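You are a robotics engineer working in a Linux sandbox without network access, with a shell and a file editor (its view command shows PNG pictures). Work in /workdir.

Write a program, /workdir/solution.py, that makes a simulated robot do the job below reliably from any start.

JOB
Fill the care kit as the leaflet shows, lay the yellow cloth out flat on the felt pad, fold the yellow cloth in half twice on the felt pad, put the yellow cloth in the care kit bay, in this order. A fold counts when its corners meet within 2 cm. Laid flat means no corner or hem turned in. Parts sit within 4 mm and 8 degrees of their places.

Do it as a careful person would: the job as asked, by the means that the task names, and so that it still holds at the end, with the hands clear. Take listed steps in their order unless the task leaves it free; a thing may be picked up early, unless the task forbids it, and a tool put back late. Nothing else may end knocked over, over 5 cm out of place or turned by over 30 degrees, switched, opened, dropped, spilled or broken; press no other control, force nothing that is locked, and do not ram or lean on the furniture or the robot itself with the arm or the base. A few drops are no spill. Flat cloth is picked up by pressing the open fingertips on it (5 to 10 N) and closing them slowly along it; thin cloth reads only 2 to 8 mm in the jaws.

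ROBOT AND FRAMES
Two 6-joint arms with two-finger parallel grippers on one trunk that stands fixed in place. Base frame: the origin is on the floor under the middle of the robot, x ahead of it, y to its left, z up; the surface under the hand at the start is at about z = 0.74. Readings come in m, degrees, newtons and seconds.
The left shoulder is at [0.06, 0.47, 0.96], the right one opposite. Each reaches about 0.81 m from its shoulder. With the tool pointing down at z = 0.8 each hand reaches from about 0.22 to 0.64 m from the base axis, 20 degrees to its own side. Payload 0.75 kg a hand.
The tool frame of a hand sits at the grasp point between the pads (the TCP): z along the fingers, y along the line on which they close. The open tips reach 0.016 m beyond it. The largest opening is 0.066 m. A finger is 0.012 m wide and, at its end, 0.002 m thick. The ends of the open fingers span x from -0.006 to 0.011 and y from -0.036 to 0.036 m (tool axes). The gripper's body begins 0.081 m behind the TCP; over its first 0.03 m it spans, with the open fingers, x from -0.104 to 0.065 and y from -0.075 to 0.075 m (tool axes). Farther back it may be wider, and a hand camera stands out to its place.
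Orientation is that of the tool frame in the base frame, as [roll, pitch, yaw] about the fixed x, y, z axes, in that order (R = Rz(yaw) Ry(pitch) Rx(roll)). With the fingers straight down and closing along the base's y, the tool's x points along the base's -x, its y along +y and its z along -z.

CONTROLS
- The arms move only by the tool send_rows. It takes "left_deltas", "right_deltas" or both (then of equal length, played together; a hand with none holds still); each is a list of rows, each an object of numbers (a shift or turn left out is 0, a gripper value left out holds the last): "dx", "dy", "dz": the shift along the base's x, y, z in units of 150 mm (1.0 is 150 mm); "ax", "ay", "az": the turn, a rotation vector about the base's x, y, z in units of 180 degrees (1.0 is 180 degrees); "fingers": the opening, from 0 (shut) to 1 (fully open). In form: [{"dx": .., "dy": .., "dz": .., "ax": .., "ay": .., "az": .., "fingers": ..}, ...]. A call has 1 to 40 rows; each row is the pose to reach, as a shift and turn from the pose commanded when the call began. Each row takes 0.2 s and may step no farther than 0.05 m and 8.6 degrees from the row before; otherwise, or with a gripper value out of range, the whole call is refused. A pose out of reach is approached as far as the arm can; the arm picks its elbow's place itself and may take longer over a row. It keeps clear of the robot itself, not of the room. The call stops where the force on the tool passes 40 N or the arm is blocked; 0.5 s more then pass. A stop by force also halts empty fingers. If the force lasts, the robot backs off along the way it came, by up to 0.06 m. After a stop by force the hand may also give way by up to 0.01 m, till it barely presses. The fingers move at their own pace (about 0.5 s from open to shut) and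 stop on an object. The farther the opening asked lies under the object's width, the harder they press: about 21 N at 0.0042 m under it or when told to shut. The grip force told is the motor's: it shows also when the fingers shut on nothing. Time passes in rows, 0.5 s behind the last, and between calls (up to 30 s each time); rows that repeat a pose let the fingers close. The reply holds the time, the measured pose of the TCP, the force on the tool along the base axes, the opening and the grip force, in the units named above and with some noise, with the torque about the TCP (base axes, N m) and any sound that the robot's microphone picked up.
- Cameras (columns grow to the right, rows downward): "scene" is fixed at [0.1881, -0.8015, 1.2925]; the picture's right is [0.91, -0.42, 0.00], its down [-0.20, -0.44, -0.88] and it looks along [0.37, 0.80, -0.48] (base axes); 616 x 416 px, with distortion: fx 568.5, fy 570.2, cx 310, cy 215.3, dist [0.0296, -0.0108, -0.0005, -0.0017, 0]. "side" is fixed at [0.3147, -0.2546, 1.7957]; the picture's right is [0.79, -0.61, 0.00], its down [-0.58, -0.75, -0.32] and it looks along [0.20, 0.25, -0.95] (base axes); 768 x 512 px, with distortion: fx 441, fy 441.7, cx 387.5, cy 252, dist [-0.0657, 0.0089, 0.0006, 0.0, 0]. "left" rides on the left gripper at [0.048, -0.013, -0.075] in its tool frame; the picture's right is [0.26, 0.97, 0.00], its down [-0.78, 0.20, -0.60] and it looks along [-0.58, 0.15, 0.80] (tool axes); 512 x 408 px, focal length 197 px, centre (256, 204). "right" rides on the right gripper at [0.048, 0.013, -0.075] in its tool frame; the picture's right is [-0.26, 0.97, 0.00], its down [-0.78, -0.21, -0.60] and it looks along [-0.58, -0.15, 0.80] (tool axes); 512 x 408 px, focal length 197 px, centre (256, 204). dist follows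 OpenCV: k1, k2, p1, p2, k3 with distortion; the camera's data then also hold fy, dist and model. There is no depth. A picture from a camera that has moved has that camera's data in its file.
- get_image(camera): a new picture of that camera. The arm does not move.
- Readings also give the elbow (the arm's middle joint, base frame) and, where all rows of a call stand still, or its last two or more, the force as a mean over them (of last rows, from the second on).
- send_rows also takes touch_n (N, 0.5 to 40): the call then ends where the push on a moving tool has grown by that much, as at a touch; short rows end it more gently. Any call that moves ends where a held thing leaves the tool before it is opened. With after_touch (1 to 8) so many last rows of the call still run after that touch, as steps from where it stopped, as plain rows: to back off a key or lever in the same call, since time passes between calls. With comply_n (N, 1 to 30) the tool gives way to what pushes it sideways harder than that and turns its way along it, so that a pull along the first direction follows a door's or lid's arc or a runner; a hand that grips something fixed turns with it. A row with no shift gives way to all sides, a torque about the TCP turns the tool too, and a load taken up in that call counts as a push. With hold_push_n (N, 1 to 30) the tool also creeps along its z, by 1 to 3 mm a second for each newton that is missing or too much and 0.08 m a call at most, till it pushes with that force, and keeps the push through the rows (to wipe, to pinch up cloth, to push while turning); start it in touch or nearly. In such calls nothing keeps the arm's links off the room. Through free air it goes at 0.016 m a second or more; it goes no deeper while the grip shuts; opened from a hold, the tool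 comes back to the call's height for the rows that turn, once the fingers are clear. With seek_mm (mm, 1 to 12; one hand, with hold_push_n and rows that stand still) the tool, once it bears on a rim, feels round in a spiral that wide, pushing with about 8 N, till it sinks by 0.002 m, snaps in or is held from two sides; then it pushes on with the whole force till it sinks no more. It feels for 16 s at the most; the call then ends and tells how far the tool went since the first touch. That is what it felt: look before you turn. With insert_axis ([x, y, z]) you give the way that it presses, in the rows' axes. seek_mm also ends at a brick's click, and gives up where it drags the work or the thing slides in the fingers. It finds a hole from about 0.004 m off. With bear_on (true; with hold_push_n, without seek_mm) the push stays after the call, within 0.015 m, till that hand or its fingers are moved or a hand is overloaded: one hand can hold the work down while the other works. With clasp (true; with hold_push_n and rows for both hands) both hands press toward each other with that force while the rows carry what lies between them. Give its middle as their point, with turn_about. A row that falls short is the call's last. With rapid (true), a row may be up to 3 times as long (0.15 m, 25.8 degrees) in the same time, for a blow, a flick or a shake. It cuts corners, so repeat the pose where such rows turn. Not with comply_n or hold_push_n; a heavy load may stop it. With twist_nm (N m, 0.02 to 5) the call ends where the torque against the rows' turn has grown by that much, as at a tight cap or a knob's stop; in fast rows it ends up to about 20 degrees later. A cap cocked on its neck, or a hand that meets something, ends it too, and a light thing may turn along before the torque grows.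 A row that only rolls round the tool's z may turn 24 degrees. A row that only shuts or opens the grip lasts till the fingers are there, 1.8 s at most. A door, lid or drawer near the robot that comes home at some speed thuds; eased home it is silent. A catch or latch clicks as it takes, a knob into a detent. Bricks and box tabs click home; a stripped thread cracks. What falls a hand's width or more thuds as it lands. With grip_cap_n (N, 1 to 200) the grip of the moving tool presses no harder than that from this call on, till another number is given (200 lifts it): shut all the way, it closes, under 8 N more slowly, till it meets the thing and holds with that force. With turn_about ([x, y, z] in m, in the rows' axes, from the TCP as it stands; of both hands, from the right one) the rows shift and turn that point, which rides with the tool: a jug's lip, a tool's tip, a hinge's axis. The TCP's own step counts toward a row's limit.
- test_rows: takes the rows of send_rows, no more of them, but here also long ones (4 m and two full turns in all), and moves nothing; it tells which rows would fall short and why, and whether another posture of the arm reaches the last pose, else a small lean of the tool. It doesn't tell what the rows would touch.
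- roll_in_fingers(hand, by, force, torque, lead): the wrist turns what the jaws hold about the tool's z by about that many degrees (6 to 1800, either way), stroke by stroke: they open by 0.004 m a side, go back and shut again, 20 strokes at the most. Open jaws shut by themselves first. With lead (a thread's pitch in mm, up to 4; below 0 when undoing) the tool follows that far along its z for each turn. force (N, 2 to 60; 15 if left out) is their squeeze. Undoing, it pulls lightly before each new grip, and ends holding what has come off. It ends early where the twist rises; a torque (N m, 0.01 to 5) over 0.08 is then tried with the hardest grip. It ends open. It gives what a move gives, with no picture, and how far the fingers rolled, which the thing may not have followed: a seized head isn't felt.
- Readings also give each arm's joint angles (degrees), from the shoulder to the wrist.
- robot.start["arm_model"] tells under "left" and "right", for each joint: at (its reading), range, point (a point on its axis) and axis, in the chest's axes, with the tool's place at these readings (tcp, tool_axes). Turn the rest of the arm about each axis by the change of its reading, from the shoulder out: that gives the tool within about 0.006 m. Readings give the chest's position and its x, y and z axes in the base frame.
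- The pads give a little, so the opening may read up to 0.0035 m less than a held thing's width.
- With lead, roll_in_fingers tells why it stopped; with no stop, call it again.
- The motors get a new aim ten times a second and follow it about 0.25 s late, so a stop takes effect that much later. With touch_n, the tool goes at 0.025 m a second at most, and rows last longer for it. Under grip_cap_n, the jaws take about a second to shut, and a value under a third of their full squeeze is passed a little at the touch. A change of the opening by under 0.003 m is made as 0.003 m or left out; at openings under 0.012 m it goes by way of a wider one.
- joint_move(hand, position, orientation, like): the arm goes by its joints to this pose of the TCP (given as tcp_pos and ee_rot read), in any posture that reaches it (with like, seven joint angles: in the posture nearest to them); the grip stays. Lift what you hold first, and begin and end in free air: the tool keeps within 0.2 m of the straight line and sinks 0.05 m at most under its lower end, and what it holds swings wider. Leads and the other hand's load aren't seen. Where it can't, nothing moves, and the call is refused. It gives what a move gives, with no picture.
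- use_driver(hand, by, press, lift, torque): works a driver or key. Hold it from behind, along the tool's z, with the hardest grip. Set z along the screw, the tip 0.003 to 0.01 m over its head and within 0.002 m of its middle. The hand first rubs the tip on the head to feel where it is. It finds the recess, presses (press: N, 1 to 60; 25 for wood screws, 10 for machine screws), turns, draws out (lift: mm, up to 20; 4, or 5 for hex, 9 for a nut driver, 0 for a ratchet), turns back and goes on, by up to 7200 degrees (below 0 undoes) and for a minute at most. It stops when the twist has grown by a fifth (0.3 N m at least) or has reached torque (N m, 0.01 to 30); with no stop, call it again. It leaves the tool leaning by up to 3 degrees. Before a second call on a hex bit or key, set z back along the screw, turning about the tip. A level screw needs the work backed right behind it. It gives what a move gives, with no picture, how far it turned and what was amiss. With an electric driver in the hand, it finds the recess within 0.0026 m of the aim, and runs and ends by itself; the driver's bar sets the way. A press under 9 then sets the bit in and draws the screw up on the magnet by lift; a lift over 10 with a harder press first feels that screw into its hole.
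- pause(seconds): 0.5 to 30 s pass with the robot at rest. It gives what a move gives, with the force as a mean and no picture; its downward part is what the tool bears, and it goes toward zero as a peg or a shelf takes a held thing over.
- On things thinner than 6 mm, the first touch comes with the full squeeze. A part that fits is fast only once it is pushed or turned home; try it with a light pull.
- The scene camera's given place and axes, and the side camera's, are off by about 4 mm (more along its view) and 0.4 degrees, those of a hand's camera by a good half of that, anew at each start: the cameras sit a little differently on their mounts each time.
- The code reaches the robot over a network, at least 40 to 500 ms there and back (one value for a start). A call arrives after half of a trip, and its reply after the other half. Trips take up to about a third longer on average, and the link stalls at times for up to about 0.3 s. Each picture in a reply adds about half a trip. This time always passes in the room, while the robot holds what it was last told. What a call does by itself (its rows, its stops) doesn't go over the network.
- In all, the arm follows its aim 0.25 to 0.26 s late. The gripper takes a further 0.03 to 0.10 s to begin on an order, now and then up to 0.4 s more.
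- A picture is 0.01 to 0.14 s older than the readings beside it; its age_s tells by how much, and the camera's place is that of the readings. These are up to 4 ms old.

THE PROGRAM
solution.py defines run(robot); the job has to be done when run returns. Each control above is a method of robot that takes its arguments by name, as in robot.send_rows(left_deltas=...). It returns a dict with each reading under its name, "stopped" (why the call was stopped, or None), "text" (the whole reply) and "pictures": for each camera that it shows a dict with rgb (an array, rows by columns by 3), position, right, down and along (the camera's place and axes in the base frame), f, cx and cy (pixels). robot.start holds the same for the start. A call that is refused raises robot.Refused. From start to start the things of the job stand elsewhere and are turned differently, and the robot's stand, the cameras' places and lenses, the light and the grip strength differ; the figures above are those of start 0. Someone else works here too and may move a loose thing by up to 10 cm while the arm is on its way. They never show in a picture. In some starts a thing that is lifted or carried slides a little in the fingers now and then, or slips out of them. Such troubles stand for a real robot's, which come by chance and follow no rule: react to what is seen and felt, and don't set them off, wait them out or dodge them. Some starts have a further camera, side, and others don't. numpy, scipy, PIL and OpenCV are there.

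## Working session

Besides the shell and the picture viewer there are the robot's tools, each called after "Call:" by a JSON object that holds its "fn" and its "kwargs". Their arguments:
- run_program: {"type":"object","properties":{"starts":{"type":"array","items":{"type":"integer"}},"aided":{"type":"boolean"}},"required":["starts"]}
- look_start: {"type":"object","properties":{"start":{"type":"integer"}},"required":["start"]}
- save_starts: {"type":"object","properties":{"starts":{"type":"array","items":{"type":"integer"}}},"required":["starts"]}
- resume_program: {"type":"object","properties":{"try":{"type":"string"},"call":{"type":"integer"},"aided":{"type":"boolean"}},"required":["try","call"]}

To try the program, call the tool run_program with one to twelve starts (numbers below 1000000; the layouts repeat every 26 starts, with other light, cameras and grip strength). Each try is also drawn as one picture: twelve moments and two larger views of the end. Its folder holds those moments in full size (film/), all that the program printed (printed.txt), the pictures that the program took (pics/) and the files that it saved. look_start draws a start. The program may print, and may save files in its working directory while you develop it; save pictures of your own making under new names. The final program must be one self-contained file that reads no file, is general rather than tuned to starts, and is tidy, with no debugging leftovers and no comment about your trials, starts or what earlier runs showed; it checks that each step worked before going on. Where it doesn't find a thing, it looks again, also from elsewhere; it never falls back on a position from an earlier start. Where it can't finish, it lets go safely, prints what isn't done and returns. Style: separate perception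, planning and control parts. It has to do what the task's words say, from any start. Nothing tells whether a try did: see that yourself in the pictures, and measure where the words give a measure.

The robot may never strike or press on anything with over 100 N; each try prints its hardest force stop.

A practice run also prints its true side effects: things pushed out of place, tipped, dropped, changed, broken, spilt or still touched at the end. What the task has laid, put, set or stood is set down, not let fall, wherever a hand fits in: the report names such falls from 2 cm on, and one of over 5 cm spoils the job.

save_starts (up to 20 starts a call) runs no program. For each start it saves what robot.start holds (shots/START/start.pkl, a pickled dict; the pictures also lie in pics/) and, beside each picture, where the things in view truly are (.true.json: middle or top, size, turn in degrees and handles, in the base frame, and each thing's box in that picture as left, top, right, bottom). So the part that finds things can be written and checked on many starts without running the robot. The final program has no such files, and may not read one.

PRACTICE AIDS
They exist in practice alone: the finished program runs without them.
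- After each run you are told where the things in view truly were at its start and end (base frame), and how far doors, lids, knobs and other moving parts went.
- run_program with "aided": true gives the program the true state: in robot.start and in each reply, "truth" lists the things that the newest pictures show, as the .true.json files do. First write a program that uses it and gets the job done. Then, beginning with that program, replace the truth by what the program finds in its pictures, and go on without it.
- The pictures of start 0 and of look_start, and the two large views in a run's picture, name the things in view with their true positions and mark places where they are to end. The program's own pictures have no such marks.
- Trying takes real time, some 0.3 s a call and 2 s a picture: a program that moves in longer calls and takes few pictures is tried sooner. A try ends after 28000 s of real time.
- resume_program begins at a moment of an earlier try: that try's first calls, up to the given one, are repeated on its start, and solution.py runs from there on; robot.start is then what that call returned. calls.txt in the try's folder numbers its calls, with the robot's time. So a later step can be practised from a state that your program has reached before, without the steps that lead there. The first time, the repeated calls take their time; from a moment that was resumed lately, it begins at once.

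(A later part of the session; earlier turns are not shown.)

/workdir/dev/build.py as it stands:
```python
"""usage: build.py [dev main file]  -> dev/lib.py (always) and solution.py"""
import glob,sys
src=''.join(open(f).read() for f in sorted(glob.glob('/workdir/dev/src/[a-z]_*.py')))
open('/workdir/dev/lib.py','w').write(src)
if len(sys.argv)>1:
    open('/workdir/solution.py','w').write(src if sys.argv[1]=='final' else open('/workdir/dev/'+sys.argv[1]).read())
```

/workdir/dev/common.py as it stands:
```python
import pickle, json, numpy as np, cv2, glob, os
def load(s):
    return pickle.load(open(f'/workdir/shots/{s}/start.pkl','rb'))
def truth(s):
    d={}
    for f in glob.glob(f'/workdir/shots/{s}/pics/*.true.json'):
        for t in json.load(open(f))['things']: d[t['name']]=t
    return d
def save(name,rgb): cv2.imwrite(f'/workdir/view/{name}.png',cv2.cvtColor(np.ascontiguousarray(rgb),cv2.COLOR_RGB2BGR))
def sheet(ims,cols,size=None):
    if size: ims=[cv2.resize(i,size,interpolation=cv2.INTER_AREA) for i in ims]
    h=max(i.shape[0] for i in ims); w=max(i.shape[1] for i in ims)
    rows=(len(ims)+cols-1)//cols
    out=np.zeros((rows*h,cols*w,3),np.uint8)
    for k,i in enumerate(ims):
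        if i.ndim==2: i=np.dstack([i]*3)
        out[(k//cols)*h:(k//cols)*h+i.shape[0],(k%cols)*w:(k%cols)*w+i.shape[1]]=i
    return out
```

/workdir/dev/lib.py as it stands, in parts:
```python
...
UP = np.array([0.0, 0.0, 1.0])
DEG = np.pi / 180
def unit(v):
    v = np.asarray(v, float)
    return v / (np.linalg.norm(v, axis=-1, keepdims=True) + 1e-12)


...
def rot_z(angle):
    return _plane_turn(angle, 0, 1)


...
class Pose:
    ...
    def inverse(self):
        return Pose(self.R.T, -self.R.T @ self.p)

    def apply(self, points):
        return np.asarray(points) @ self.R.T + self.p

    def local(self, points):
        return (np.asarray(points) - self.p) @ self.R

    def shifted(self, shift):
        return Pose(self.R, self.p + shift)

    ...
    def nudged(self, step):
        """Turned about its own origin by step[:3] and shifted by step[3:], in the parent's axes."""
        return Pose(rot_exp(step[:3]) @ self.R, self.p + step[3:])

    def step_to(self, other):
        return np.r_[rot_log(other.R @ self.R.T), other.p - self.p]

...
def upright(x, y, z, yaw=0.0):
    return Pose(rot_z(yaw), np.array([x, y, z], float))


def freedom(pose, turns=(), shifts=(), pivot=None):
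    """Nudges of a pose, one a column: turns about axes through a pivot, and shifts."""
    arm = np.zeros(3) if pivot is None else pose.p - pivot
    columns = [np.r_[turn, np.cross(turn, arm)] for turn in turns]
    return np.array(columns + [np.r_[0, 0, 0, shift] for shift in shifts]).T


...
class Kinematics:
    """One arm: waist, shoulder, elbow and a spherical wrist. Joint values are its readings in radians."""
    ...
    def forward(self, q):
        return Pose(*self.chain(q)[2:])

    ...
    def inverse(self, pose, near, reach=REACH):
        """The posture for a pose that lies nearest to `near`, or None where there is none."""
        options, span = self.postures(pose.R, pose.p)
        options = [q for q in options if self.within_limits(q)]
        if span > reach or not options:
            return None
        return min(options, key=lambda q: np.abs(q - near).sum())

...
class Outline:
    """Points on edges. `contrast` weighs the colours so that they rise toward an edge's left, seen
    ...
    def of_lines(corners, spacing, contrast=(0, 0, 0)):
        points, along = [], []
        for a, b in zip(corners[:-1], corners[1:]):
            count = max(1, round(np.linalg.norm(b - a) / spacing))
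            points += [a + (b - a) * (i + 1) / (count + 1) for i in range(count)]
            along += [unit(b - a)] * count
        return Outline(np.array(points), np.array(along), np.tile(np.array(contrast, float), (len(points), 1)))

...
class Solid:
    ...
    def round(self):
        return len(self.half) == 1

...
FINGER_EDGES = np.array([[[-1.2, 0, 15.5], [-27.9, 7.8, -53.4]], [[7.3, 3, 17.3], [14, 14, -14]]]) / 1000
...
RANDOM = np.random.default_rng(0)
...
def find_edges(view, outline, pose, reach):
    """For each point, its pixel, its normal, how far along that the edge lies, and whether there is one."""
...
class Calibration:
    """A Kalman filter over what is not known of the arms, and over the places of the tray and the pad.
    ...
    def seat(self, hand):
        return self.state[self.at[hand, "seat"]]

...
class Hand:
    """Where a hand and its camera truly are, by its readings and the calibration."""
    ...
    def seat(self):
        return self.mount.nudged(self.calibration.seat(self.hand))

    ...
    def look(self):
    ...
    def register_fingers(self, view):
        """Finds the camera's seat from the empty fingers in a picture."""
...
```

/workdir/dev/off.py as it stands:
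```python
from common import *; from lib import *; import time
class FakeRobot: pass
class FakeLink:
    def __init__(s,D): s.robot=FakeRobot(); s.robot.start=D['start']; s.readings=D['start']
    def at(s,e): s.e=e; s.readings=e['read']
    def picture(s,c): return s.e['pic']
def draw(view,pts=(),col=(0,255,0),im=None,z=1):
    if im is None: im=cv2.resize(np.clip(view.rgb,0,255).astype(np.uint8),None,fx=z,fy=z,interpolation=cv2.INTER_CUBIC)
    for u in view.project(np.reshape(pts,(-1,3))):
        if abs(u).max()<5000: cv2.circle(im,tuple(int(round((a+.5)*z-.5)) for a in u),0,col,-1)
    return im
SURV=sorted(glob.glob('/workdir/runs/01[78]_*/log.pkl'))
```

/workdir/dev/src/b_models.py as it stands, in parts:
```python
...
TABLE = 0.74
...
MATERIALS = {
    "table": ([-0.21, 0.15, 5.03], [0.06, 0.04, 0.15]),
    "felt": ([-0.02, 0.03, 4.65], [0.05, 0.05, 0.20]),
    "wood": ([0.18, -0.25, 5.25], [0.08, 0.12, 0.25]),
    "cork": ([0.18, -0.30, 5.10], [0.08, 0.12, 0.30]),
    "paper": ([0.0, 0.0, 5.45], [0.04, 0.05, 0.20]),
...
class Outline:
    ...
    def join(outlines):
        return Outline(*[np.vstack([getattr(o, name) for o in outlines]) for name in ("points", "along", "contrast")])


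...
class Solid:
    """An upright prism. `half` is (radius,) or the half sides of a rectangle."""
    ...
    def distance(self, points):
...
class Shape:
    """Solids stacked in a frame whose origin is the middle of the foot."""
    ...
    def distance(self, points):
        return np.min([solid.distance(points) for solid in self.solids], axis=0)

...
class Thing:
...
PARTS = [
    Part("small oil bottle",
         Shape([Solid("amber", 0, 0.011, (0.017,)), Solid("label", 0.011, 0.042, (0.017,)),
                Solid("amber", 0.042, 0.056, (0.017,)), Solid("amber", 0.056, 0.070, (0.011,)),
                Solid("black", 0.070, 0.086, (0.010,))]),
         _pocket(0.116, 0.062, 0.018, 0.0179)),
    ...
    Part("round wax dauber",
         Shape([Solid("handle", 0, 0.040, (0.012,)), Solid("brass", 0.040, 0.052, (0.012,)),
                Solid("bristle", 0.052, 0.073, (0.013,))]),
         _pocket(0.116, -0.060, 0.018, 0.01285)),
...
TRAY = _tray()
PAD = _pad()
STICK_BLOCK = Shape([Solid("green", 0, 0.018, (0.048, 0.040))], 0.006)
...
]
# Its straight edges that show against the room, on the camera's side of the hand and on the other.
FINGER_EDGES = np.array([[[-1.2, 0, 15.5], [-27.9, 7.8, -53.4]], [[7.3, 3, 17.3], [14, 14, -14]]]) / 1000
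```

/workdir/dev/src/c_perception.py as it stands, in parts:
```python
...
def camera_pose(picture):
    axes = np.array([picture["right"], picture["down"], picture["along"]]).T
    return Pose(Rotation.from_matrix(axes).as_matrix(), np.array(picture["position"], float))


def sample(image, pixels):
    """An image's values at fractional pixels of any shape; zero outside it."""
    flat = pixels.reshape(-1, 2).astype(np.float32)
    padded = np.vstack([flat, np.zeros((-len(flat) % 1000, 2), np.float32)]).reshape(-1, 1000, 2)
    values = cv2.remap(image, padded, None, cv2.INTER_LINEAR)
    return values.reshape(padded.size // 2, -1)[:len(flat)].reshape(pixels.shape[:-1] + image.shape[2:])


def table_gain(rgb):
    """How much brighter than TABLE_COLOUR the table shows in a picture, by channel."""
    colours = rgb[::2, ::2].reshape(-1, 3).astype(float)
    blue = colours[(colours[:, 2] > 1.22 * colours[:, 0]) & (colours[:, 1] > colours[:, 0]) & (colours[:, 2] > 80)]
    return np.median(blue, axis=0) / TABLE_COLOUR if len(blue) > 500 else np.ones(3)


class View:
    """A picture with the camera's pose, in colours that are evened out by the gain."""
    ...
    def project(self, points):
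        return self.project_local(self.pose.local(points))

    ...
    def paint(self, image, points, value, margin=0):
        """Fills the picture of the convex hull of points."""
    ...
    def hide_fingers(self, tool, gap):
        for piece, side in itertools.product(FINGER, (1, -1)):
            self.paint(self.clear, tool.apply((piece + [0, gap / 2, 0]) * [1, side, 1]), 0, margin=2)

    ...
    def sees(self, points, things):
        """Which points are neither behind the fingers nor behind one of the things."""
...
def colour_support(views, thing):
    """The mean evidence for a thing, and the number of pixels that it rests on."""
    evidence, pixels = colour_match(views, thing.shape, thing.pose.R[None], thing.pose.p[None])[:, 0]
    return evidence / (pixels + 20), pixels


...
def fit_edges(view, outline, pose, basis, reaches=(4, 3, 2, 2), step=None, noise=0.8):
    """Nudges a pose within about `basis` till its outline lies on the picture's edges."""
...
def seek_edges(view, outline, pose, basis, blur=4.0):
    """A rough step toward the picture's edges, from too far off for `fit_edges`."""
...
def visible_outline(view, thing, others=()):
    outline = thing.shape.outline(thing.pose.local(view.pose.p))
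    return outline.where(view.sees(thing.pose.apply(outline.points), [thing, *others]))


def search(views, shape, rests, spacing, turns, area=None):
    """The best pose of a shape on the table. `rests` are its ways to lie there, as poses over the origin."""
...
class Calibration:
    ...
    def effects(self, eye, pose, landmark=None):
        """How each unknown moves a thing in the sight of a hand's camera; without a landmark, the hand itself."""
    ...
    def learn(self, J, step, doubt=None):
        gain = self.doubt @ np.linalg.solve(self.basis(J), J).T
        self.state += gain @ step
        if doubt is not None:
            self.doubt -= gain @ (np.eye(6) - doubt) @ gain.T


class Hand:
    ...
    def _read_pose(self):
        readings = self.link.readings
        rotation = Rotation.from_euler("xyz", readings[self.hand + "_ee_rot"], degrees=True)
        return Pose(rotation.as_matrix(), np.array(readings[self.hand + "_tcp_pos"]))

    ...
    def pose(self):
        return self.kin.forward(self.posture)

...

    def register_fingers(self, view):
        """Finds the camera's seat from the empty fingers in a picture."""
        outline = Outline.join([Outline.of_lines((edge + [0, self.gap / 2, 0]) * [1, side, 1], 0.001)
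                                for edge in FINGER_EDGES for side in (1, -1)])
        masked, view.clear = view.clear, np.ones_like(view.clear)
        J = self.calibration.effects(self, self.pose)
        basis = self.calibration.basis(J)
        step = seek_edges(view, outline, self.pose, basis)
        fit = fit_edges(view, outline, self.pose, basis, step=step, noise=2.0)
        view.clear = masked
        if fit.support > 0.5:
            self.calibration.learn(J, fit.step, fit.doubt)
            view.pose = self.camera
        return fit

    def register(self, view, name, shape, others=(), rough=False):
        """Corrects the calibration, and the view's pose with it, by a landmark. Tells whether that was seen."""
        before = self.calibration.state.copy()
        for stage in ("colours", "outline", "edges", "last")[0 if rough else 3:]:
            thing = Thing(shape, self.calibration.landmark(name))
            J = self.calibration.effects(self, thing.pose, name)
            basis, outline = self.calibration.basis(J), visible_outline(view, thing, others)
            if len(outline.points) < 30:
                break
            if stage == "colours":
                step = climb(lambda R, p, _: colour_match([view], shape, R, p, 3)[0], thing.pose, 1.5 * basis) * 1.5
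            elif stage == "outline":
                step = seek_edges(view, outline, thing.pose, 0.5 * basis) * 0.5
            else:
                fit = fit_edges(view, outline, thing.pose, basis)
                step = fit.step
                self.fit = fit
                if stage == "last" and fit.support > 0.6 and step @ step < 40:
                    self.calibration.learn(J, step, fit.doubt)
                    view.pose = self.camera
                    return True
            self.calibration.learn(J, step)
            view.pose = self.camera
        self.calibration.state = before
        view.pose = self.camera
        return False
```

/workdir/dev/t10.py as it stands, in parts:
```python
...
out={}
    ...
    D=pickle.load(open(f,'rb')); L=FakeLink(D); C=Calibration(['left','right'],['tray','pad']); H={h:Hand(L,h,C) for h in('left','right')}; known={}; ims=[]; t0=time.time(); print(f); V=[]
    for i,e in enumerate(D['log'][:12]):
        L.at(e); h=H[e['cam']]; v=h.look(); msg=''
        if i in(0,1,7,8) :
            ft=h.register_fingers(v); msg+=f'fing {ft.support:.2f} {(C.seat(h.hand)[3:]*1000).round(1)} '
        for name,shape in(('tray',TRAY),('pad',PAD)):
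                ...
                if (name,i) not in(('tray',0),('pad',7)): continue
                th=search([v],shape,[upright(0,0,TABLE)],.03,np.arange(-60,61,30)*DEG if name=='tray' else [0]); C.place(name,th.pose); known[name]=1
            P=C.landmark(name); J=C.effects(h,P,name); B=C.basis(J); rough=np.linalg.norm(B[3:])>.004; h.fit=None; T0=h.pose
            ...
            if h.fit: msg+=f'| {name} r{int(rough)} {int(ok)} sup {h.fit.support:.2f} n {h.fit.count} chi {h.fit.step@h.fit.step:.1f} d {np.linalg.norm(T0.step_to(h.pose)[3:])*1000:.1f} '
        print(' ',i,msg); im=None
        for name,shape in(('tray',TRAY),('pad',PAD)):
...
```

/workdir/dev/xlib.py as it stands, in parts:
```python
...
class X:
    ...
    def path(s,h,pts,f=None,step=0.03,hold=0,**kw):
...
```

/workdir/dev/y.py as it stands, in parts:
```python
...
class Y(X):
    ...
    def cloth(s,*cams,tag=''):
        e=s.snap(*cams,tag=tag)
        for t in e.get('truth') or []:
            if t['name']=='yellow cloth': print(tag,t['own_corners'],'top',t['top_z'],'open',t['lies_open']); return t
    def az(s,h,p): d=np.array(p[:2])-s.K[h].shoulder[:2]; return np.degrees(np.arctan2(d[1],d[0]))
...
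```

```bash
cd /workdir/dev; cat > t11.py <<'EOF'
from off import *
import lib
from scipy.optimize import least_squares
from scipy.sparse import lil_matrix
items=[]
def add(L,hn):
    C=Calibration(['left','right'],['tray','pad']); h=Hand(L,hn,C); v=h.look()
    if h.gap<.03: return
    for k in range(2): f=h.register_fingers(v)
    if f.support<.6: print('low',f.support); return
    obs=[]
    for ei,edge in enumerate(FINGER_EDGES):
        for side in(1,-1):
            o=Outline.of_lines((edge+[0,h.gap/2,0])*[1,side,1],.002); t=(np.arange(len(o.points))+1)/(len(o.points)+1)
            px,n,off,ok=find_edges(v,o,h.pose,2); obs.append((ei,side,t[ok],(px+off[:,None]*n)[ok],n[ok]))
    items.append((hn,h.mount,C.seat(hn).copy(),h.gap,obs,v.focal,v.centre))
for d in sorted(glob.glob('/workdir/shots/*')):
    S=pickle.load(open(d+'/start.pkl','rb'))
    for hn in('left','right'):
        L=FakeLink(dict(start=S)); L.at(dict(read=S,pic=S['pictures'][hn])); add(L,hn)
n0=len(items)
for f in SURV[1:]:
    D=pickle.load(open(f,'rb'))
    for i in(3,7,11): L=FakeLink(D); L.at(D['log'][i]); add(L,D['log'][i]['cam'])
def res(x,parts=False):
    E=FINGER_EDGES.copy(); E[:,:,:2]+=x[:8].reshape(2,2,2)*1e-3; out=[]
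    for j,(hn,M,s,gap,obs,f,c) in enumerate(items):
        z=x[8+6*j:][:6]; cam=M.nudged(z*np.r_[[.25*DEG]*3,[.003]*3]); r=[z*(1 if j<n0 else .1)]
        for ei,side,t,px,n in obs:
            P=(E[ei,0]+(E[ei,1]-E[ei,0])*t[:,None]+[0,gap/2,0])*[1,side,1]; Q=cam.local(P); r.append(((Q[:,:2]/Q[:,2:]*f+c-px)*n).sum(1)/.5)
        out.append(np.concatenate(r))
    return out if parts else np.concatenate(out)
x0=np.r_[np.zeros(8),np.concatenate([it[2]/np.r_[[.25*DEG]*3,[.003]*3] for it in items])]
ps=res(x0,True); S=lil_matrix((sum(map(len,ps)),len(x0))); a=0
for j,p in enumerate(ps): S[a:a+len(p),:8]=1; S[a:a+len(p),8+6*j:14+6*j]=1; a+=len(p)
r=least_squares(res,x0,jac_sparsity=S,loss='soft_l1',f_scale=2,max_nfev=60,x_scale='jac',tr_options=dict(atol=1e-10,btol=1e-10))
E=FINGER_EDGES*1e3; E[:,:,:2]+=r.x[:8].reshape(2,2,2); print(E.round(2).tolist(),np.median(abs(r.fun))*.5,np.median(abs(res(x0)))*.5)
Z=r.x[8:].reshape(-1,6)[:n0]*np.r_[[.25]*3,[3]*3]
for hn in('left','right'):
    k=np.array([it[0]==hn for it in items[:n0]]); print(hn,k.sum(),Z[k].mean(0).round(2),Z[k].std(0).round(2)); print(np.cov((Z[k][:,3:]@items[int(np.argmax(k))][1].R).T).round(1))
EOF
time python t11.py
```

```text
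low 0.14351851851851852
low 0.004629629629629629
low 0.08333333333333333
low 0.3333333333333333
low 0.004629629629629629
low 0.004629629629629629
low 0.0
low 0.0
low 0.0
low 0.2222222222222222
low 0.125
low 0.2222222222222222
low 0.10648148148148148
low 0.2175925925925926
low 0.004629629629629629
[[[2.83, -2.14, 15.5], [-21.91, 4.7, -53.4]], [[8.74, -0.73, 17.3], [15.25, 12.06, -14.0]]] 0.0620575283971565 0.10139706327986672
left 34 [-0.07  0.02  0.    0.    0.67 -1.  ] [0.12 0.1  0.13 1.98 1.14 2.18]
[[ 1.7 -0.4 -1.2]
 [-0.4  1.5  0.2]
 [-1.2  0.2  7.1]]
right 34 [-0.05 -0.02 -0.01  0.04 -0.83  1.08] [0.15 0.11 0.16 1.89 1.72 2.21]
[[ 2.3 -1.  -0.6]
 [-1.   2.6  0.3]
 [-0.6  0.3  6.9]]
real	1m1.189s
user	0m57.750s
sys	0m3.521s
```

```bash
cd /workdir/dev; python -c "
from off import *
for f in SURV[1:3]:
    D=pickle.load(open(f,'rb')); print([e['read'][e['cam']+'_finger_gap'] for e in D['log'][:12]])
    for hn in('left','right'):
        L=FakeLink(D); C=Calibration(['left','right'],[]); h=Hand(L,hn,C); print(hn,(h.mount.p*1e3).round(1))
        for e in D['log'][:12]:
            if e['cam']==hn: L.at(e); print((h._read_pose().local(e['pic']['position'])*1e3).round(1),end=' ')
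        print()
ims=[]
for i in (3,7,2):
  L=FakeLink(D); e=D['log'][i]; L.at(e); h=Hand(FakeLink(D),e['cam'],C); h.link=L; v=h.look()
  ims.append(draw(v,h.pose.apply(np.vstack([Outline.of_lines((edge+[0,h.gap/2,0])*[1,s,1],.001).points for edge in FINGER_EDGES for s in(1,-1)]))))
save('a',sheet(ims,3))
"
```

```text
[0.0659, 0.0659, 0.0, 0.0351, 0.0659, 0.0659, 0.0, 0.0351, 0.0659, 0.0659, 0.0, 0.0351]
left [ 47.9 -13.3 -74.5]
[ 47.8 -13.5 -74.5] [ 48.1 -13.2 -74.5] [ 47.2 -12.9 -74.3] [ 48.3 -13.3 -74.9] [ 47.7 -13.7 -74.2] 
right [ 47.2  12.1 -76. ]
[ 47.5  11.6 -76.1] [ 48.4  12.1 -76.5] [ 46.7  11.8 -75.8] [ 47.1  11.7 -75.8] [ 47.7  11.6 -76.1] [ 46.8  11.8 -75.6] [ 48.   11.5 -76.1] 
[0.0659, 0.0659, 0.0, 0.035, 0.0659, 0.0659, 0.0, 0.035, 0.0659, 0.0659, 0.0, 0.035]
left [ 47.5 -13.5 -74.3]
[ 46.9 -13.2 -74.5] [ 47.4 -13.5 -74.7] [ 47.2 -12.1 -74.2] [ 47.5 -13.3 -74.4] [ 46.8 -12.7 -74.2] 
right [ 46.9  12.9 -76.2]
[ 46.4  12.1 -76.1] [ 47.3  11.6 -76.4] [ 46.4  13.1 -75.8] [ 46.1  12.2 -75.4] [ 46.4  12.5 -76.5] [ 46.3  12.8 -76.2] [ 47.2  11.8 -75.9] 
```

View /workdir/view/a.png

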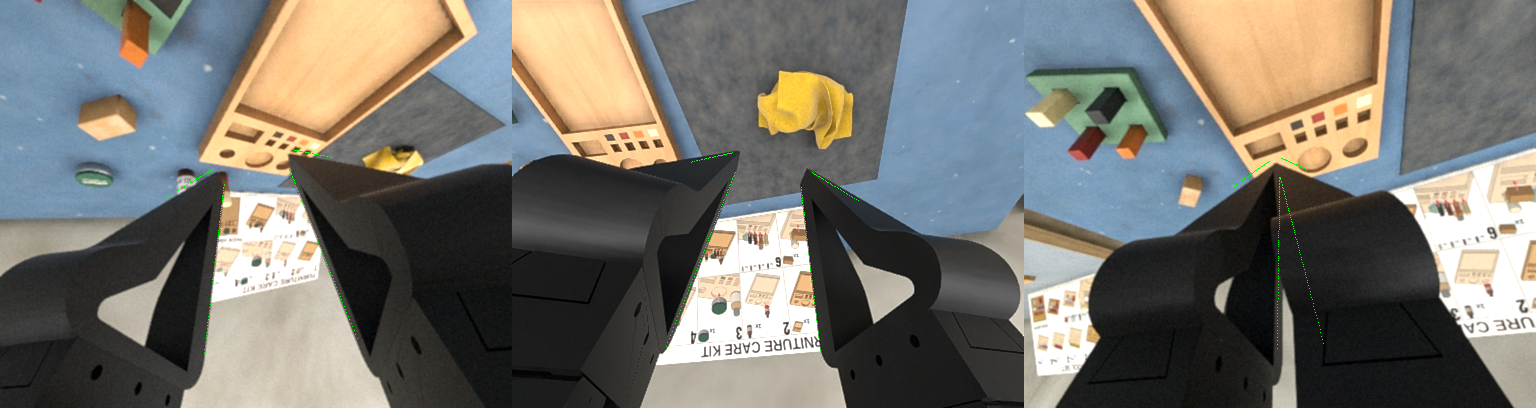

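```bash
cd /workdir/dev; cat > t12.py <<'EOF'
from off import *
A=[];Rr=[]
for f in SURV:
    D=pickle.load(open(f,'rb'))
    for hn in('left','right'):
        L=FakeLink(D); C=Calibration(['left','right'],[]); h=Hand(L,hn,C); a=[];rr=[]
        for e in D['log'][:12]:
            if e['cam']!=hn: continue
            L.at(e); q=np.array(e['read'][hn+'_joint angles'])[Kinematics.JOINTS]*DEG; F=h.kin.forward(q); T=h._read_pose(); c=camera_pose(e['pic'])@h.mount.inverse()
            a.append([F.R.T@(T.p-F.p),F.R.T@(c.p-F.p),F.R.T@(c.p-T.p)]); rr.append([F.step_to(T)[:3],F.step_to(c)[:3],T.step_to(c)[:3]])
        a=np.array(a); A.append(a-a.mean(0)); Rr.append(np.array(rr)); 
        print(hn,(a.mean(0)[0]*1e3).round(2),(h.mount.p*1e3).round(1),D['start']['chest position'],h.kin.hand.round(4),h.kin.shoulder.round(4),h.kin.upper.round(4),h.kin.fore.round(4),round(h.kin.crook/DEG,2))
A=np.vstack(A); print((A.std(0)*1e3).round(2)); print((np.vstack(Rr).std(0)/DEG).round(3))
M={'left':[],'right':[]}
for d in sorted(glob.glob('/workdir/shots/*')):
    S=pickle.load(open(d+'/start.pkl','rb'))
    for hn in M: M[hn].append(Hand(FakeLink(dict(start=S)),hn,C).mount.p*1e3)
for hn in M: print(hn,np.mean(M[hn],0).round(2),np.std(M[hn],0).round(2))
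EOF
python t12.py
```

```text
left [-0.1   0.09  0.22] [ 47.3 -12.3 -74.4] [-0.0001, -0.0, 0.9601] 0.1997 [0.0599 0.47   0.9601] 0.3059 0.3 11.23
right [-0.19  0.    0.12] [ 48.2  13.7 -76. ] [-0.0001, -0.0, 0.9601] 0.1997 [ 0.0599 -0.47    0.9601] 0.3058 0.3 11.23
left [-0.    0.21 -0.01] [ 47.9 -13.3 -74.5] [-0.0, -0.0, 0.96] 0.1998 [0.06 0.47 0.96] 0.3059 0.3 11.23
right [ 0.08 -0.03 -0.19] [ 47.2  12.1 -76. ] [-0.0, -0.0, 0.96] 0.1997 [ 0.06 -0.47  0.96] 0.3058 0.3 11.23
left [ 0.11  0.02 -0.04] [ 47.5 -13.5 -74.3] [0.0001, -0.0001, 0.96] 0.1997 [0.0601 0.4699 0.96  ] 0.3058 0.3 11.23
right [ 0.03 -0.03  0.35] [ 46.9  12.9 -76.2] [0.0001, -0.0001, 0.96] 0.1997 [ 0.0601 -0.4701  0.96  ] 0.3059 0.3 11.22
left [-0.27  0.12  0.13] [ 48.5 -13.3 -74.3] [-0.0001, 0.0001, 0.96] 0.1997 [0.0599 0.4701 0.96  ] 0.3059 0.2999 11.23
right [0.04 0.06 0.14] [ 47.5  11.5 -76.4] [-0.0001, 0.0001, 0.96] 0.1998 [ 0.0599 -0.4699  0.96  ] 0.3059 0.3 11.24
left [-0.15 -0.34 -0.25] [ 48.  -13.5 -74.6] [0.0, 0.0001, 0.9599] 0.1998 [0.06   0.4701 0.9599] 0.3058 0.3001 11.23
right [-0.07 -0.03  0.02] [ 46.5  11.8 -76.2] [0.0, 0.0001, 0.9599] 0.1997 [ 0.06   -0.4699  0.9599] 0.3059 0.3 11.23
left [-0.11 -0.03 -0.15] [ 48.6 -12.8 -74.2] [0.0001, -0.0, 0.96] 0.1997 [0.0601 0.47   0.96  ] 0.3059 0.3 11.23
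right [ 0.04 -0.21 -0.08] [ 48.1  11.4 -76.4] [0.0001, -0.0, 0.96] 0.1997 [ 0.0601 -0.47    0.96  ] 0.3058 0.3 11.22
[[0.24 0.23 0.28]
 [0.56 0.43 0.35]
 [0.53 0.42 0.24]]
[[0.055 0.055 0.066]
 [0.068 0.057 0.066]
 [0.052 0.055 0.04 ]]
left [ 47.77 -12.53 -74.46] [0.56 0.62 0.18]
right [ 47.84  12.55 -76.14] [0.7  0.78 0.22]
```

```bash
cd /workdir/dev; python - <<'EOF'
s=open('t11.py').read()
a=s.index('for f in SURV[1:]')
s=s[:a]+'''
E0=np.array([(edge+[0,.033,0])*[1,side,1] for edge in FINGER_EDGES for side in(1,-1)])   # right hand
cam0=np.array([.0478,.01255,-.0753]); N=unit(np.cross(E0[:,1]-E0[:,0],E0[:,0]-cam0))
SC=np.r_[[.25*DEG]*3,[.0025]*3]
def model(x): return E0+x.reshape(4,2,1)*1e-3*N[:,None]
def res1(x,z,it):
    hn,M,s,gap,obs,f,c=it; m=1 if hn=='right' else -1; E=model(x)*[1,m,1]
    cam=Pose(M.R,cam0*[1,m,1]).nudged(z*SC); r=[z]
    for ei,side,t,px,n in obs:
        e=E[2*ei+(side*m<0)]; P=e[0]+(e[1]-e[0])*t[:,None]; Q=cam.local(P); r.append(((Q[:,:2]/Q[:,2:]*f+c-px)*n).sum(1)/1.)
    return np.concatenate(r)
x=np.zeros(8); Z=np.array([it[2]/SC for it in items])
for k in range(6):
    H=np.zeros((8,8)); g=np.zeros(8); keep=[]; rs=[]
    for it,z in zip(items,Z):
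        r=res1(x,z,it); w=1/np.sqrt(1+(r/.3)**2); w[:6]=1
        Jx=np.array([(res1(x+1e-3*e,z,it)-r)/1e-3 for e in np.eye(8)]).T*w[:,None]; Jz=np.array([(res1(x,z+1e-3*e,it)-r)/1e-3 for e in np.eye(6)]).T*w[:,None]
        P=np.linalg.pinv(Jz); Jr=Jx-Jz@P@Jx; H+=Jr.T@Jr; g+=Jr.T@(r*w); keep.append((P,Jx,r*w)); rs.append(r[6:])
    dx=-np.linalg.solve(H,g); x+=dx
    for j,(P,Jx,r) in enumerate(keep): Z[j]-=P@(r+Jx@dx)
print(x.round(2),np.median(abs(np.concatenate(rs)))); print((model(x)*1e3).round(2).tolist())
for hn in('left','right'):
    k=np.array([it[0]==hn for it in items]); z=Z[k]*np.r_[[.25]*3,[2.5]*3]; print(hn,z.mean(0).round(2),z.std(0).round(2))
'''
open('t11.py','w').write(s)
EOF
time python t11.py
```

```text
[-0.07 -0.32  0.18 -0.11  0.19  0.57 -0.21 -0.45] 0.06902204144442287
[[[-1.23, 32.93, 15.5], [-28.01, 40.5, -53.39]], [[-1.3, -32.85, 15.52], [-27.84, -40.89, -53.41]], [[7.47, 36.06, 17.36], [14.51, 47.19, -13.82]], [[7.5, -36.05, 17.36], [14.42, -47.11, -13.87]]]
left [-0.04  0.01  0.   -0.15  0.08 -0.16] [0.08 0.05 0.09 2.13 1.29 2.27]
right [-0.04 -0.01  0.01 -0.06 -0.16  0.25] [0.09 0.06 0.1  1.96 1.51 2.28]
real	0m48.899s
user	0m48.292s
sys	0m0.736s
```

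```bash
cd /workdir/dev; python - <<'EOF'
s=open('src/b_models.py').read()
a=s.index("# Its straight edges")
s=s[:a]+'''# The straight edges of the right hand's open fingers that its camera sees against the room.
FINGER_EDGES = np.array([[[-1.2, 32.9, 15.5], [-28.0, 40.5, -53.4]], [[-1.3, -32.9, 15.5], [-27.8, -40.9, -53.4]],
                         [[7.5, 36.1, 17.4], [14.5, 47.2, -13.8]], [[7.5, -36.1, 17.4], [14.4, -47.1, -13.9]]]) / 1000
'''
open('src/b_models.py','w').write(s)
s=open('src/c_perception.py').read()
a=s.index("    def register_fingers"); b=s.index("    def register(self")
s=s[:a]+'''    def register_fingers(self, view):
        """Finds the camera's seat from a picture of the open fingers. Tells whether they were made out."""
        mirror = [1, np.sign(self.mount.p[1]), 1]
        outline = Outline.join([Outline.of_lines(edge * mirror, 0.001) for edge in FINGER_EDGES])
        view.clear[:] = 1
        for rough in (True, False):
            J = self.calibration.effects(self, self.pose)
            basis = self.calibration.basis(J)
            step = seek_edges(view, outline, self.pose, basis) if rough else None
            fit = fit_edges(view, outline, self.pose, basis, step=step, noise=1.5)
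            if fit.support > 0.6:
                self.calibration.learn(J, fit.step, None if rough else fit.doubt)
                view.pose = self.camera
        view.hide_fingers(self.pose, self.gap)
        return fit.support > 0.6

'''+s[b:]
open('src/c_perception.py','w').write(s)
s=open('t10.py').read()
s=s.replace("if i in(0,1,7,8) :","if i in(0,8) and h.gap>.06:").replace("{ft.support:.2f}","{ft}")
s=s.replace("th=search([v],shape,[upright(0,0,TABLE)],.03,np.arange(-60,61,30)*DEG if name=='tray' else [0])","th=search([v]+FIX,shape,[upright(0,0,TABLE)],.03,np.arange(-60,91,30)*DEG if name=='tray' else [0]); print(name,th.pose.p.round(3),round(th.pose.yaw/DEG),colour_support([v]+FIX,th))")
s=s.replace("    for i,e in enum","    FIX=[View(p,camera_pose(p),table_gain(p['rgb'])) for c,p in D['start']['pictures'].items() if c=='scene']\n    for i,e in enum")
s=s.replace("print(' ',i,msg);","(print(' ',i,msg) if ' 0 sup' in msg or 'fing' in msg else 0);")
open('t10.py','w').write(s)
EOF
python build.py; python t10.py
cat > t13.py <<'EOF'
from off import *
S=pickle.load(open('surv.pkl','rb'))
def views(f):
    V,tray,pad,T=S[f]; out=[]
    for e,pose,tool,gain,gap in V:
        v=View(e['pic'],pose,gain); v.hide_fingers(tool,gap); out.append(v)
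    t=T['care kit tray']; G=tray@upright(*t['centre'][:2],TABLE,(t['yaw']+90)*DEG+0*pad.yaw).inverse()
    G=Pose(rot_z(pad.yaw),np.zeros(3)); G.p=tray.p-G.apply([*t['centre'][:2],TABLE])
    things={}
    for name,shape in [(p.name,p.shape) for p in PARTS]+[('wax stick block',STICK_BLOCK)]:
        t=T[name]; things[name]=Thing(shape,G@upright(*t['centre'][:2],t['foot_top_z'][0],t['yaw']*DEG))
    return out,things,Thing(TRAY,tray),Thing(PAD,pad)
if __name__=='__main__':
  ims=[]
  for name in [p.name for p in PARTS[:4]]+['wax stick block']:
    c=[]
    for f in S:
        V,things,tray,pad=views(f); th=things[name]
        for v in V[:7]:
            u=v.project(th.middle); d=v.pose.local(th.middle); pts=th.pose.apply(th.shape.corners)
            if v.sees(pts,[]).mean()>.98:
                el=unit(v.pose.p-th.middle)[2]; c.append((np.linalg.norm(d)*(.3+el),v,th))
    c.sort(key=lambda a:a[0])
    for _,v,th in c[:6]:
        # look straight at it, upright
        z=unit(th.middle-v.pose.p); x=unit(np.cross(z,UP)); y=np.cross(z,x); g=(np.mgrid[:250,:250]-125)/250*.12
        P=th.middle+g[1][...,None]*x+g[0][...,None]*y; im=np.clip(sample(v.rgb,v.project(P)),0,255).astype(np.uint8)
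        for p in th.pose.apply(visible_outline(v,th).points):
            r=p-v.pose.p; r=r/(r@z)*np.linalg.norm(th.middle-v.pose.p); cv2.circle(im,(int(r@x/.12*250+125.5),int(r@y/.12*250+125.5)),0,(255,0,255),-1)
        ims.append(im)
  save('a',sheet(ims,6))
EOF
python t13.py
```

```text
/workdir/runs/017_start0/log.pkl
tray [ 0.505 -0.115  0.74 ] -7 (np.float64(4.504387725616428), np.float64(39982.56040384293))
pad [0.544 0.212 0.74 ] 0 (np.float64(4.118782687780803), np.float64(52626.86744135751))
  tray [ 0.4963 -0.1092  0.74  ] -5.3 [0.501, -0.112, 0.753] -5.0 pad [0.5509 0.218  0.74  ] -0.2 4.2
   left [ 2.2  0.2 -0.1 -5.7  1.   3.4] [ 0.08 -0.16 -0.03]
   right [-0.7  0.2 -0.3  2.5  1.7  0.3] [ 0.02 -0.02  0.  ]
/workdir/runs/018_start13/log.pkl
tray [ 0.557 -0.119  0.74 ] -1 (np.float64(4.133565940223169), np.float64(35947.52729856207))
  0 fing True [ 0.9  2.7 -0. ] | tray r1 1 sup 0.89 n 458 chi 0.0 d 1.3 
pad [0.605 0.237 0.74 ] 0 (np.float64(3.568923435770034), np.float64(43024.95834897128))
  8 fing True [ 3.6  0.3 -7.6] | pad r0 1 sup 0.99 n 183 chi 0.4 d 1.0 
  tray [ 0.5624 -0.1266  0.74  ] -1.1 [0.562, -0.122, 0.753] -1.0 pad [0.6079 0.2106 0.74  ] -0.4 6.1
   left [ 0.1  0.2 -0.5  0.9 -1.   2.3] [-0.01 -0.01  0.2 ]
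   right [-0.2  0.1 -0.1 -0.7  0.4  1.3] [-0.01 -0.08 -0.14]
/workdir/runs/018_start18/log.pkl
tray [ 0.478 -0.055  0.74 ] -6 (np.float64(4.526491571488624), np.float64(32699.90542048093))
  0 fing True [ 0.5 -0.2  4.1] | tray r1 1 sup 0.84 n 408 chi 0.0 d 3.4 
pad [0.551 0.302 0.74 ] 1 (np.float64(3.0575980707583637), np.float64(74080.18582002292))
  8 fing True [ 0.4 -0.5 -3.2] | pad r0 1 sup 1.00 n 186 chi 0.3 d 0.5 
  tray [ 0.4715 -0.045   0.74  ] -5.3 [0.472, -0.046, 0.753] -5.0 pad [0.5546 0.2666 0.74  ] -0.1 4.4
   left [ 0.5 -0.2  0.3 -1.5 -0.4  1.2] [-0.16 -0.02 -0.  ]
   right [-0.5  0.  -0.2  1.6  0.6 -0.4] [0.06 0.07 0.05]
/workdir/runs/018_start3/log.pkl
tray [0.565 0.038 0.74 ] 0 (np.float64(4.238913800377334), np.float64(18733.901606569212))
  0 fing True [0.5 2.6 3. ] | tray r1 1 sup 0.83 n 424 chi 0.0 d 2.2 
pad [0.56  0.399 0.74 ] 1 (np.float64(3.2404443434096835), np.float64(70089.49246354387))
  8 fing True [ 0.8  0.5 -2.9] | tray r0 1 sup 0.92 n 329 chi 0.3 d 0.8 | pad r0 1 sup 0.98 n 211 chi 1.5 d 0.8 
  tray [0.5779 0.0328 0.74  ] 1.2 [0.575, 0.036, 0.753] 1.0 pad [0.5592 0.3617 0.74  ] -0.3 5.7
   left [ 0.   0.  -0.2  1.  -1.2 -1.3] [ 0.09  0.02 -0.13]
   right [-0.  -0.1  0.2 -0.8 -0.5  0.2] [-0.29 -0.18 -0.11]
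/workdir/runs/018_start7/log.pkl
tray [ 0.508 -0.159  0.74 ] 0 (np.float64(4.5399740908696105), np.float64(30981.403427074947))
  0 fing True [ 2.8  2.7 -0.9] | tray r1 1 sup 0.98 n 465 chi 0.0 d 1.4 
pad [0.547 0.213 0.74 ] 0 (np.float64(2.9488851063643753), np.float64(73019.95991351816))
  8 fing True [-2.7  2.   1.3] | pad r0 1 sup 1.00 n 161 chi 0.4 d 0.5 
  tray [ 0.5123 -0.1619  0.74  ] 2.9 [0.511, -0.157, 0.753] 4.0 pad [0.5593 0.1598 0.74  ] -0.6 4.1
   left [ 0.4  0.1 -0.4  0.5 -1.7 -1.6] [-0.    0.35  0.19]
   right [-1.  -0.3  0.6  0.9 -0.1 -3.7] [-0.21 -0.17  0.08]
/workdir/runs/018_start9/log.pkl
tray [0.494 0.041 0.74 ] -4 (np.float64(4.266913471345284), np.float64(26335.93991968348))
  0 fing True [-1.1  0.6 -0.6] | tray r1 1 sup 0.97 n 433 chi 0.0 d 6.1 
pad [0.55  0.395 0.74 ] 1 (np.float64(3.2400956752120056), np.float64(67521.78679701776))
  7 | tray r1 0 sup 0.37 n 145 chi 1.4 d 0.0 | pad r1 1 sup 0.67 n 112 chi 0.0 d 28.9 
  8 fing True [-1.8  0.3 -0.3] | tray r1 0 sup 0.22 n 42 chi 0.1 d 0.0 | pad r1 0 sup 0.53 n 108 chi 0.8 d 0.0 
  9 | tray r1 1 sup 0.89 n 399 chi 18.5 d 24.3 | pad r0 0 sup 0.01 n 1 chi 0.2 d 0.0 
  11 | tray r0 0 sup 0.38 n 155 chi 47.0 d 0.0 | pad r0 0 sup 0.00 n 0 chi 0.0 d 0.0 
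  tray [0.4986 0.0527 0.74  ] -3.6 [0.492, 0.053, 0.753] -3.0 pad [0.5286 0.3642 0.74  ] -0.0 6.5
   left [-0.4  1.6 -1.3 -0.   0.5 -0.2] [0.18 0.03 0.09]
   right [-1.   0.2 -0.6  2.2 -0.6 -0.5] [ 0.08 -0.1  -0.1 ]
```

View /workdir/view/a.png

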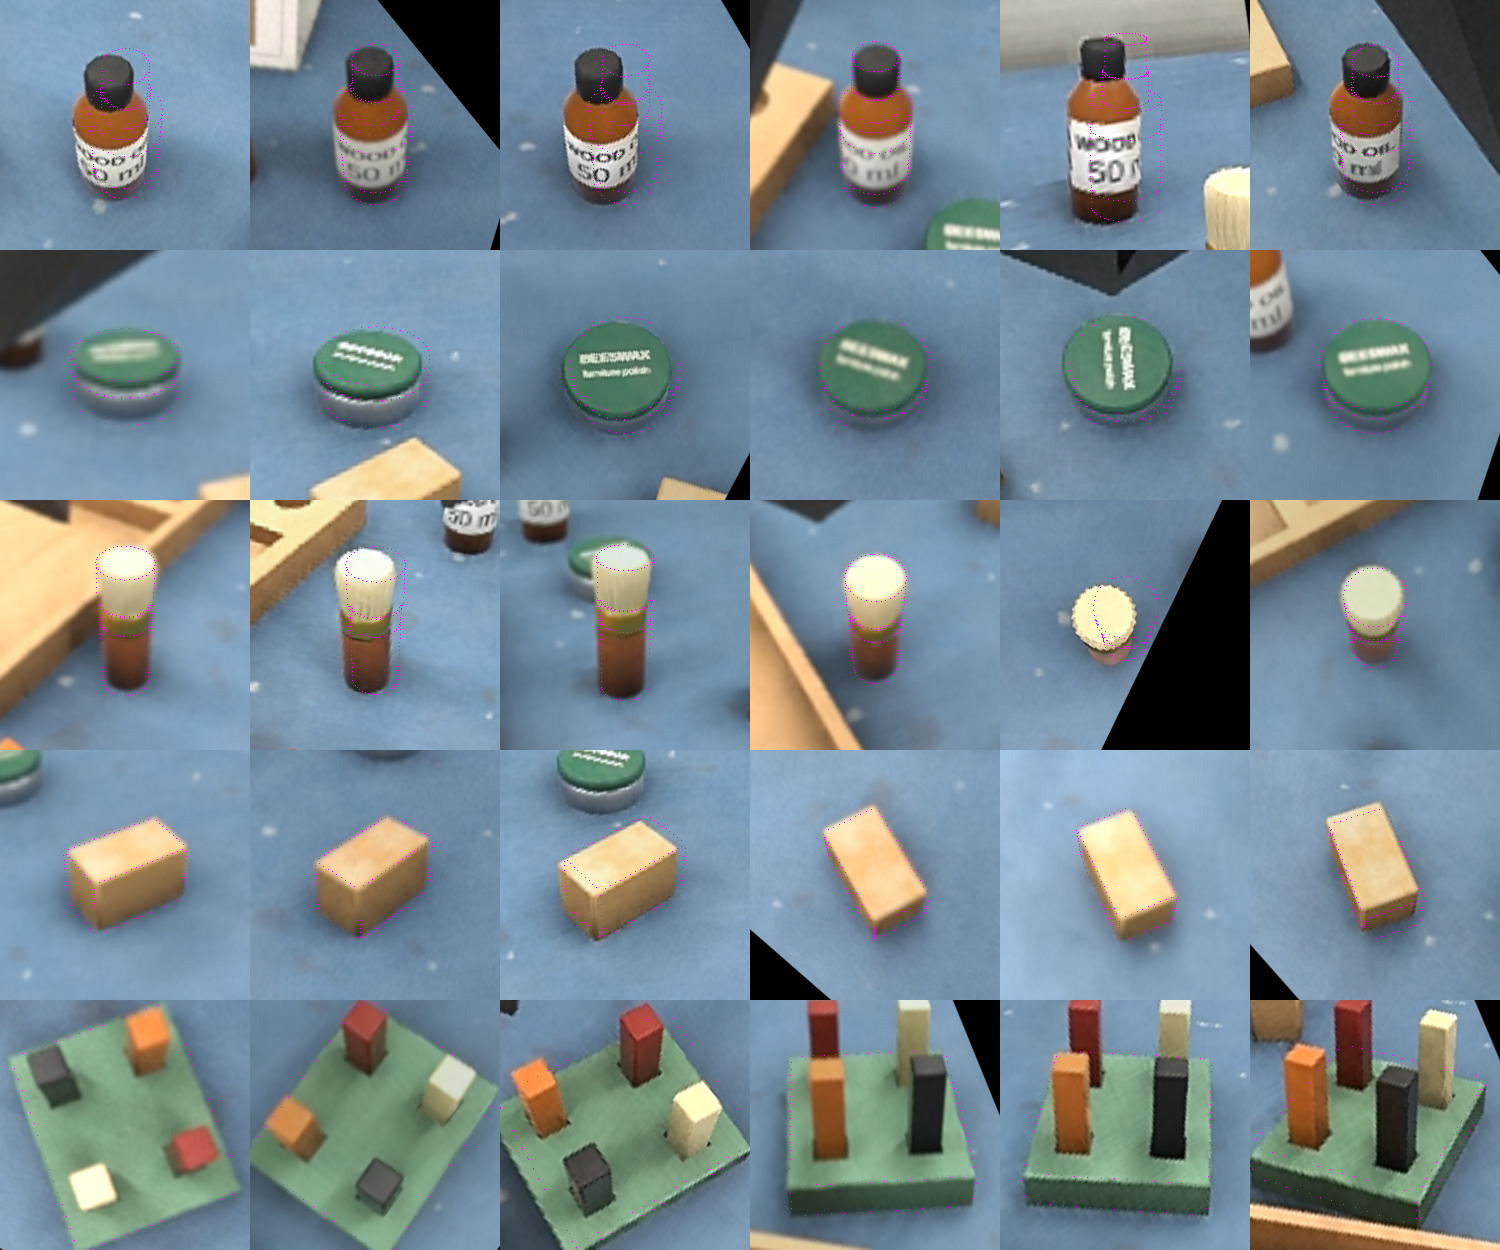

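```bash
cd /workdir/dev; python - <<'EOF'
s=open('src/b_models.py').read()
s=s.replace('''Solid("amber", 0, 0.011, (0.017,)), Solid("label", 0.011, 0.042, (0.017,)),
                Solid("amber", 0.042, 0.056, (0.017,)), Solid("amber", 0.056, 0.070, (0.011,)),
                Solid("black", 0.070, 0.086, (0.010,))''','''Solid("amber", 0, 0.013, (0.017,)), Solid("label", 0.013, 0.046, (0.017,)),
                Solid("amber", 0.046, 0.056, (0.017,)), Solid("amber", 0.056, 0.068, (0.012,)),
                Solid("black", 0.068, 0.086, (0.0105,))''')
s=s.replace('''Solid("brass", 0.040, 0.052, (0.012,)),
                Solid("bristle", 0.052, 0.073, (0.013,))''','''Solid("brass", 0.040, 0.049, (0.012,)),
                Solid("bristle", 0.049, 0.073, (0.0128,))''')
open('src/b_models.py','w').write(s)
EOF
python build.py; cat > t14.py <<'EOF'
from t13 import *
from collections import defaultdict
SM=defaultdict(list)
def tone(c): l=np.log(c+8); return np.c_[l[:,0]-l[:,1],l[:,2]-l[:,1],np.log(c.mean(1)+8)]
def take(v,things,cloth,hand):
    allth=list(things.values())+[cloth]
    for name,th in things.items():
        for m,p,f in th.shape.skin:
            P=th.pose.apply(p); N=unit(f)@th.pose.R.T; ok=((unit(v.pose.p-P)*N).sum(1)>.35)&v.sees(P+N*.0005,allth)
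            if name=='tray': ok&=(N[:,2]<.5)|(p[:,0]<.03)
            if ok.sum()<3: continue
            c=sample(v.rgb,v.project(P[ok])); k=RANDOM.choice(len(c),min(len(c),60)); SM[m].append(tone(c[k]))
    P=np.c_[RANDOM.uniform(.3,.74,300),RANDOM.uniform(-.5,.55,300),np.full(300,TABLE+.001)]
    ok=v.sees(P,allth)&np.all([t.distance(P)>.004 for t in allth],0)
    if ok.sum()>5: SM['table'].append(tone(sample(v.rgb,v.project(P[ok]))))
    c=v.rgb.reshape(-1,3); y=(c[:,2]<.5*c[:,1])&(c[:,0]<1.3*c[:,1])&(c[:,1]>70); m=np.zeros_like(v.clear); v.paint(m,cloth.pose.apply(cloth.shape.corners),1); y&=(m*v.clear).ravel()>0
    if y.sum()>100: SM['cloth'].append(tone(c[y][RANDOM.choice(y.sum(),100)]))
CL=Shape([Solid('cloth',0,.06,(.11,))],.05)
for f in S:
    if 'start9' in f: continue
    V,things,tray,pad=views(f); things.update(tray=tray,pad=pad)
    for v in V: take(v,things,Thing(CL,pad.pose.shifted([-.015,.025,0])),1)
def rep():
  for m in MATERIALS:
    if SM[m]:
        a=np.vstack(SM[m]); lo,md,hi=np.percentile(a,[12,50,88],axis=0); print(f'    "{m}": ({((lo+hi+2*md)/4).round(2).tolist()}, {((hi-lo)/2.35).round(3).tolist()}),',len(a))
rep(); SM.clear(); G=[]
for d in sorted(glob.glob('/workdir/shots/*')):
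    s=os.path.basename(d); St=load(s); T=truth(s)
    for c in('scene','side'):
        p=St['pictures'][c]; g=table_gain(p['rgb']); G.append(g); v=View(p,camera_pose(p),g)
        v.clear*=cv2.erode((cv2.blur(v.rgb.max(2),(9,9))>75).astype(np.float32),np.ones((5,5)))
        t=T['care kit tray']; tray=Thing(TRAY,upright(*t['centre'][:2],TABLE,(t['yaw']+90)*DEG)); B=freedom(tray.pose,np.eye(3)*.4*DEG,np.eye(3)*.004,v.pose.p); o=visible_outline(v,tray)
        if len(o.points)<200: continue
        ft=fit_edges(v,o,tray.pose,B,step=seek_edges(v,o,tray.pose,B,2.5))
        if ft.support<.6: continue
        v.pose=tray.pose@ft.pose.inverse()@v.pose
        things={n:Thing(sh,upright(*T[n]['centre'][:2],T[n]['foot_top_z'][0],T[n]['yaw']*DEG)) for n,sh in [(p.name,p.shape) for p in PARTS]+[('wax stick block',STICK_BLOCK)] if n in T}
        cc=np.array(T['yellow cloth']['centre']); things.update(tray=tray,pad=Thing(PAD,upright(cc[0]+.015,cc[1]-.025,TABLE)))
        take(v,things,Thing(CL,upright(cc[0],cc[1],TABLE)),0)
print(); rep(); print(np.percentile(G,[0,50,100],axis=0).round(2))
EOF
time python t14.py
```

```text
    "table": ([-0.2, 0.15, 5.05], [0.02, 0.012, 0.103]), 2993
    "felt": ([-0.02, -0.01, 4.72], [0.02, 0.02, 0.094]), 2787
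    "wood": ([0.2, -0.32, 5.12], [0.081, 0.062, 0.325]), 3038
    "cork": ([0.14, -0.24, 5.06], [0.086, 0.141, 0.346]), 1723
    "label": ([0.01, -0.03, 5.0], [0.055, 0.03, 0.36]), 2065
    "cloth": ([0.19, -0.92, 5.01], [0.041, 0.17, 0.202]), 3400
    "amber": ([0.2, -0.19, 4.54], [0.268, 0.361, 0.5]), 4332
    "black": ([-0.04, -0.05, 4.19], [0.156, 0.162, 0.516]), 2402
    "lid": ([-0.29, -0.11, 4.79], [0.138, 0.104, 0.25]), 1860
    "steel": ([-0.13, 0.07, 4.65], [0.077, 0.08, 0.176]), 1421
    "handle": ([0.3, -0.22, 4.31], [0.214, 0.216, 0.259]), 1656
    "brass": ([0.18, -0.49, 4.62], [0.122, 0.265, 0.219]), 472
    "bristle": ([0.04, -0.16, 5.26], [0.064, 0.104, 0.252]), 1817
    "green": ([-0.2, -0.19, 4.85], [0.058, 0.039, 0.33]), 1672
    "cream": ([0.03, -0.22, 5.03], [0.058, 0.127, 0.337]), 772
    "orange": ([0.37, -0.54, 4.72], [0.207, 0.219, 0.328]), 1637
    "red": ([0.54, -0.14, 4.41], [0.324, 0.142, 0.427]), 947

    "table": ([-0.2, 0.15, 5.04], [0.022, 0.016, 0.081]), 9647
    "felt": ([-0.02, -0.01, 4.7], [0.017, 0.018, 0.07]), 3674
    "wood": ([0.2, -0.31, 5.11], [0.058, 0.049, 0.323]), 4026
    "cork": ([0.15, -0.26, 5.07], [0.077, 0.108, 0.317]), 4019
    "label": ([0.03, -0.05, 5.03], [0.056, 0.036, 0.29]), 3372
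    "cloth": ([0.19, -0.91, 5.05], [0.032, 0.161, 0.181]), 6800
    "amber": ([0.29, -0.31, 4.67], [0.213, 0.327, 0.381]), 6958
    "black": ([-0.0, -0.08, 4.39], [0.19, 0.156, 0.385]), 4197
    "lid": ([-0.31, -0.12, 4.75], [0.113, 0.072, 0.266]), 3391
    "steel": ([-0.13, 0.08, 4.66], [0.075, 0.062, 0.16]), 2409
    "handle": ([0.37, -0.28, 4.38], [0.154, 0.198, 0.18]), 2369
    "brass": ([0.21, -0.57, 4.6], [0.083, 0.219, 0.161]), 839
    "bristle": ([0.04, -0.17, 5.3], [0.054, 0.096, 0.188]), 3974
    "green": ([-0.21, -0.19, 4.82], [0.067, 0.046, 0.289]), 2316
    "cream": ([0.0, -0.22, 5.12], [0.061, 0.093, 0.294]), 2839
    "orange": ([0.36, -0.48, 4.77], [0.184, 0.214, 0.305]), 3029
    "red": ([0.53, -0.15, 4.44], [0.306, 0.137, 0.38]), 2879
[[0.72 0.75 0.76]
 [0.96 0.98 0.98]
 [1.28 1.31 1.34]]
real	1m28.179s
user	1m25.349s
sys	0m0.766s
```

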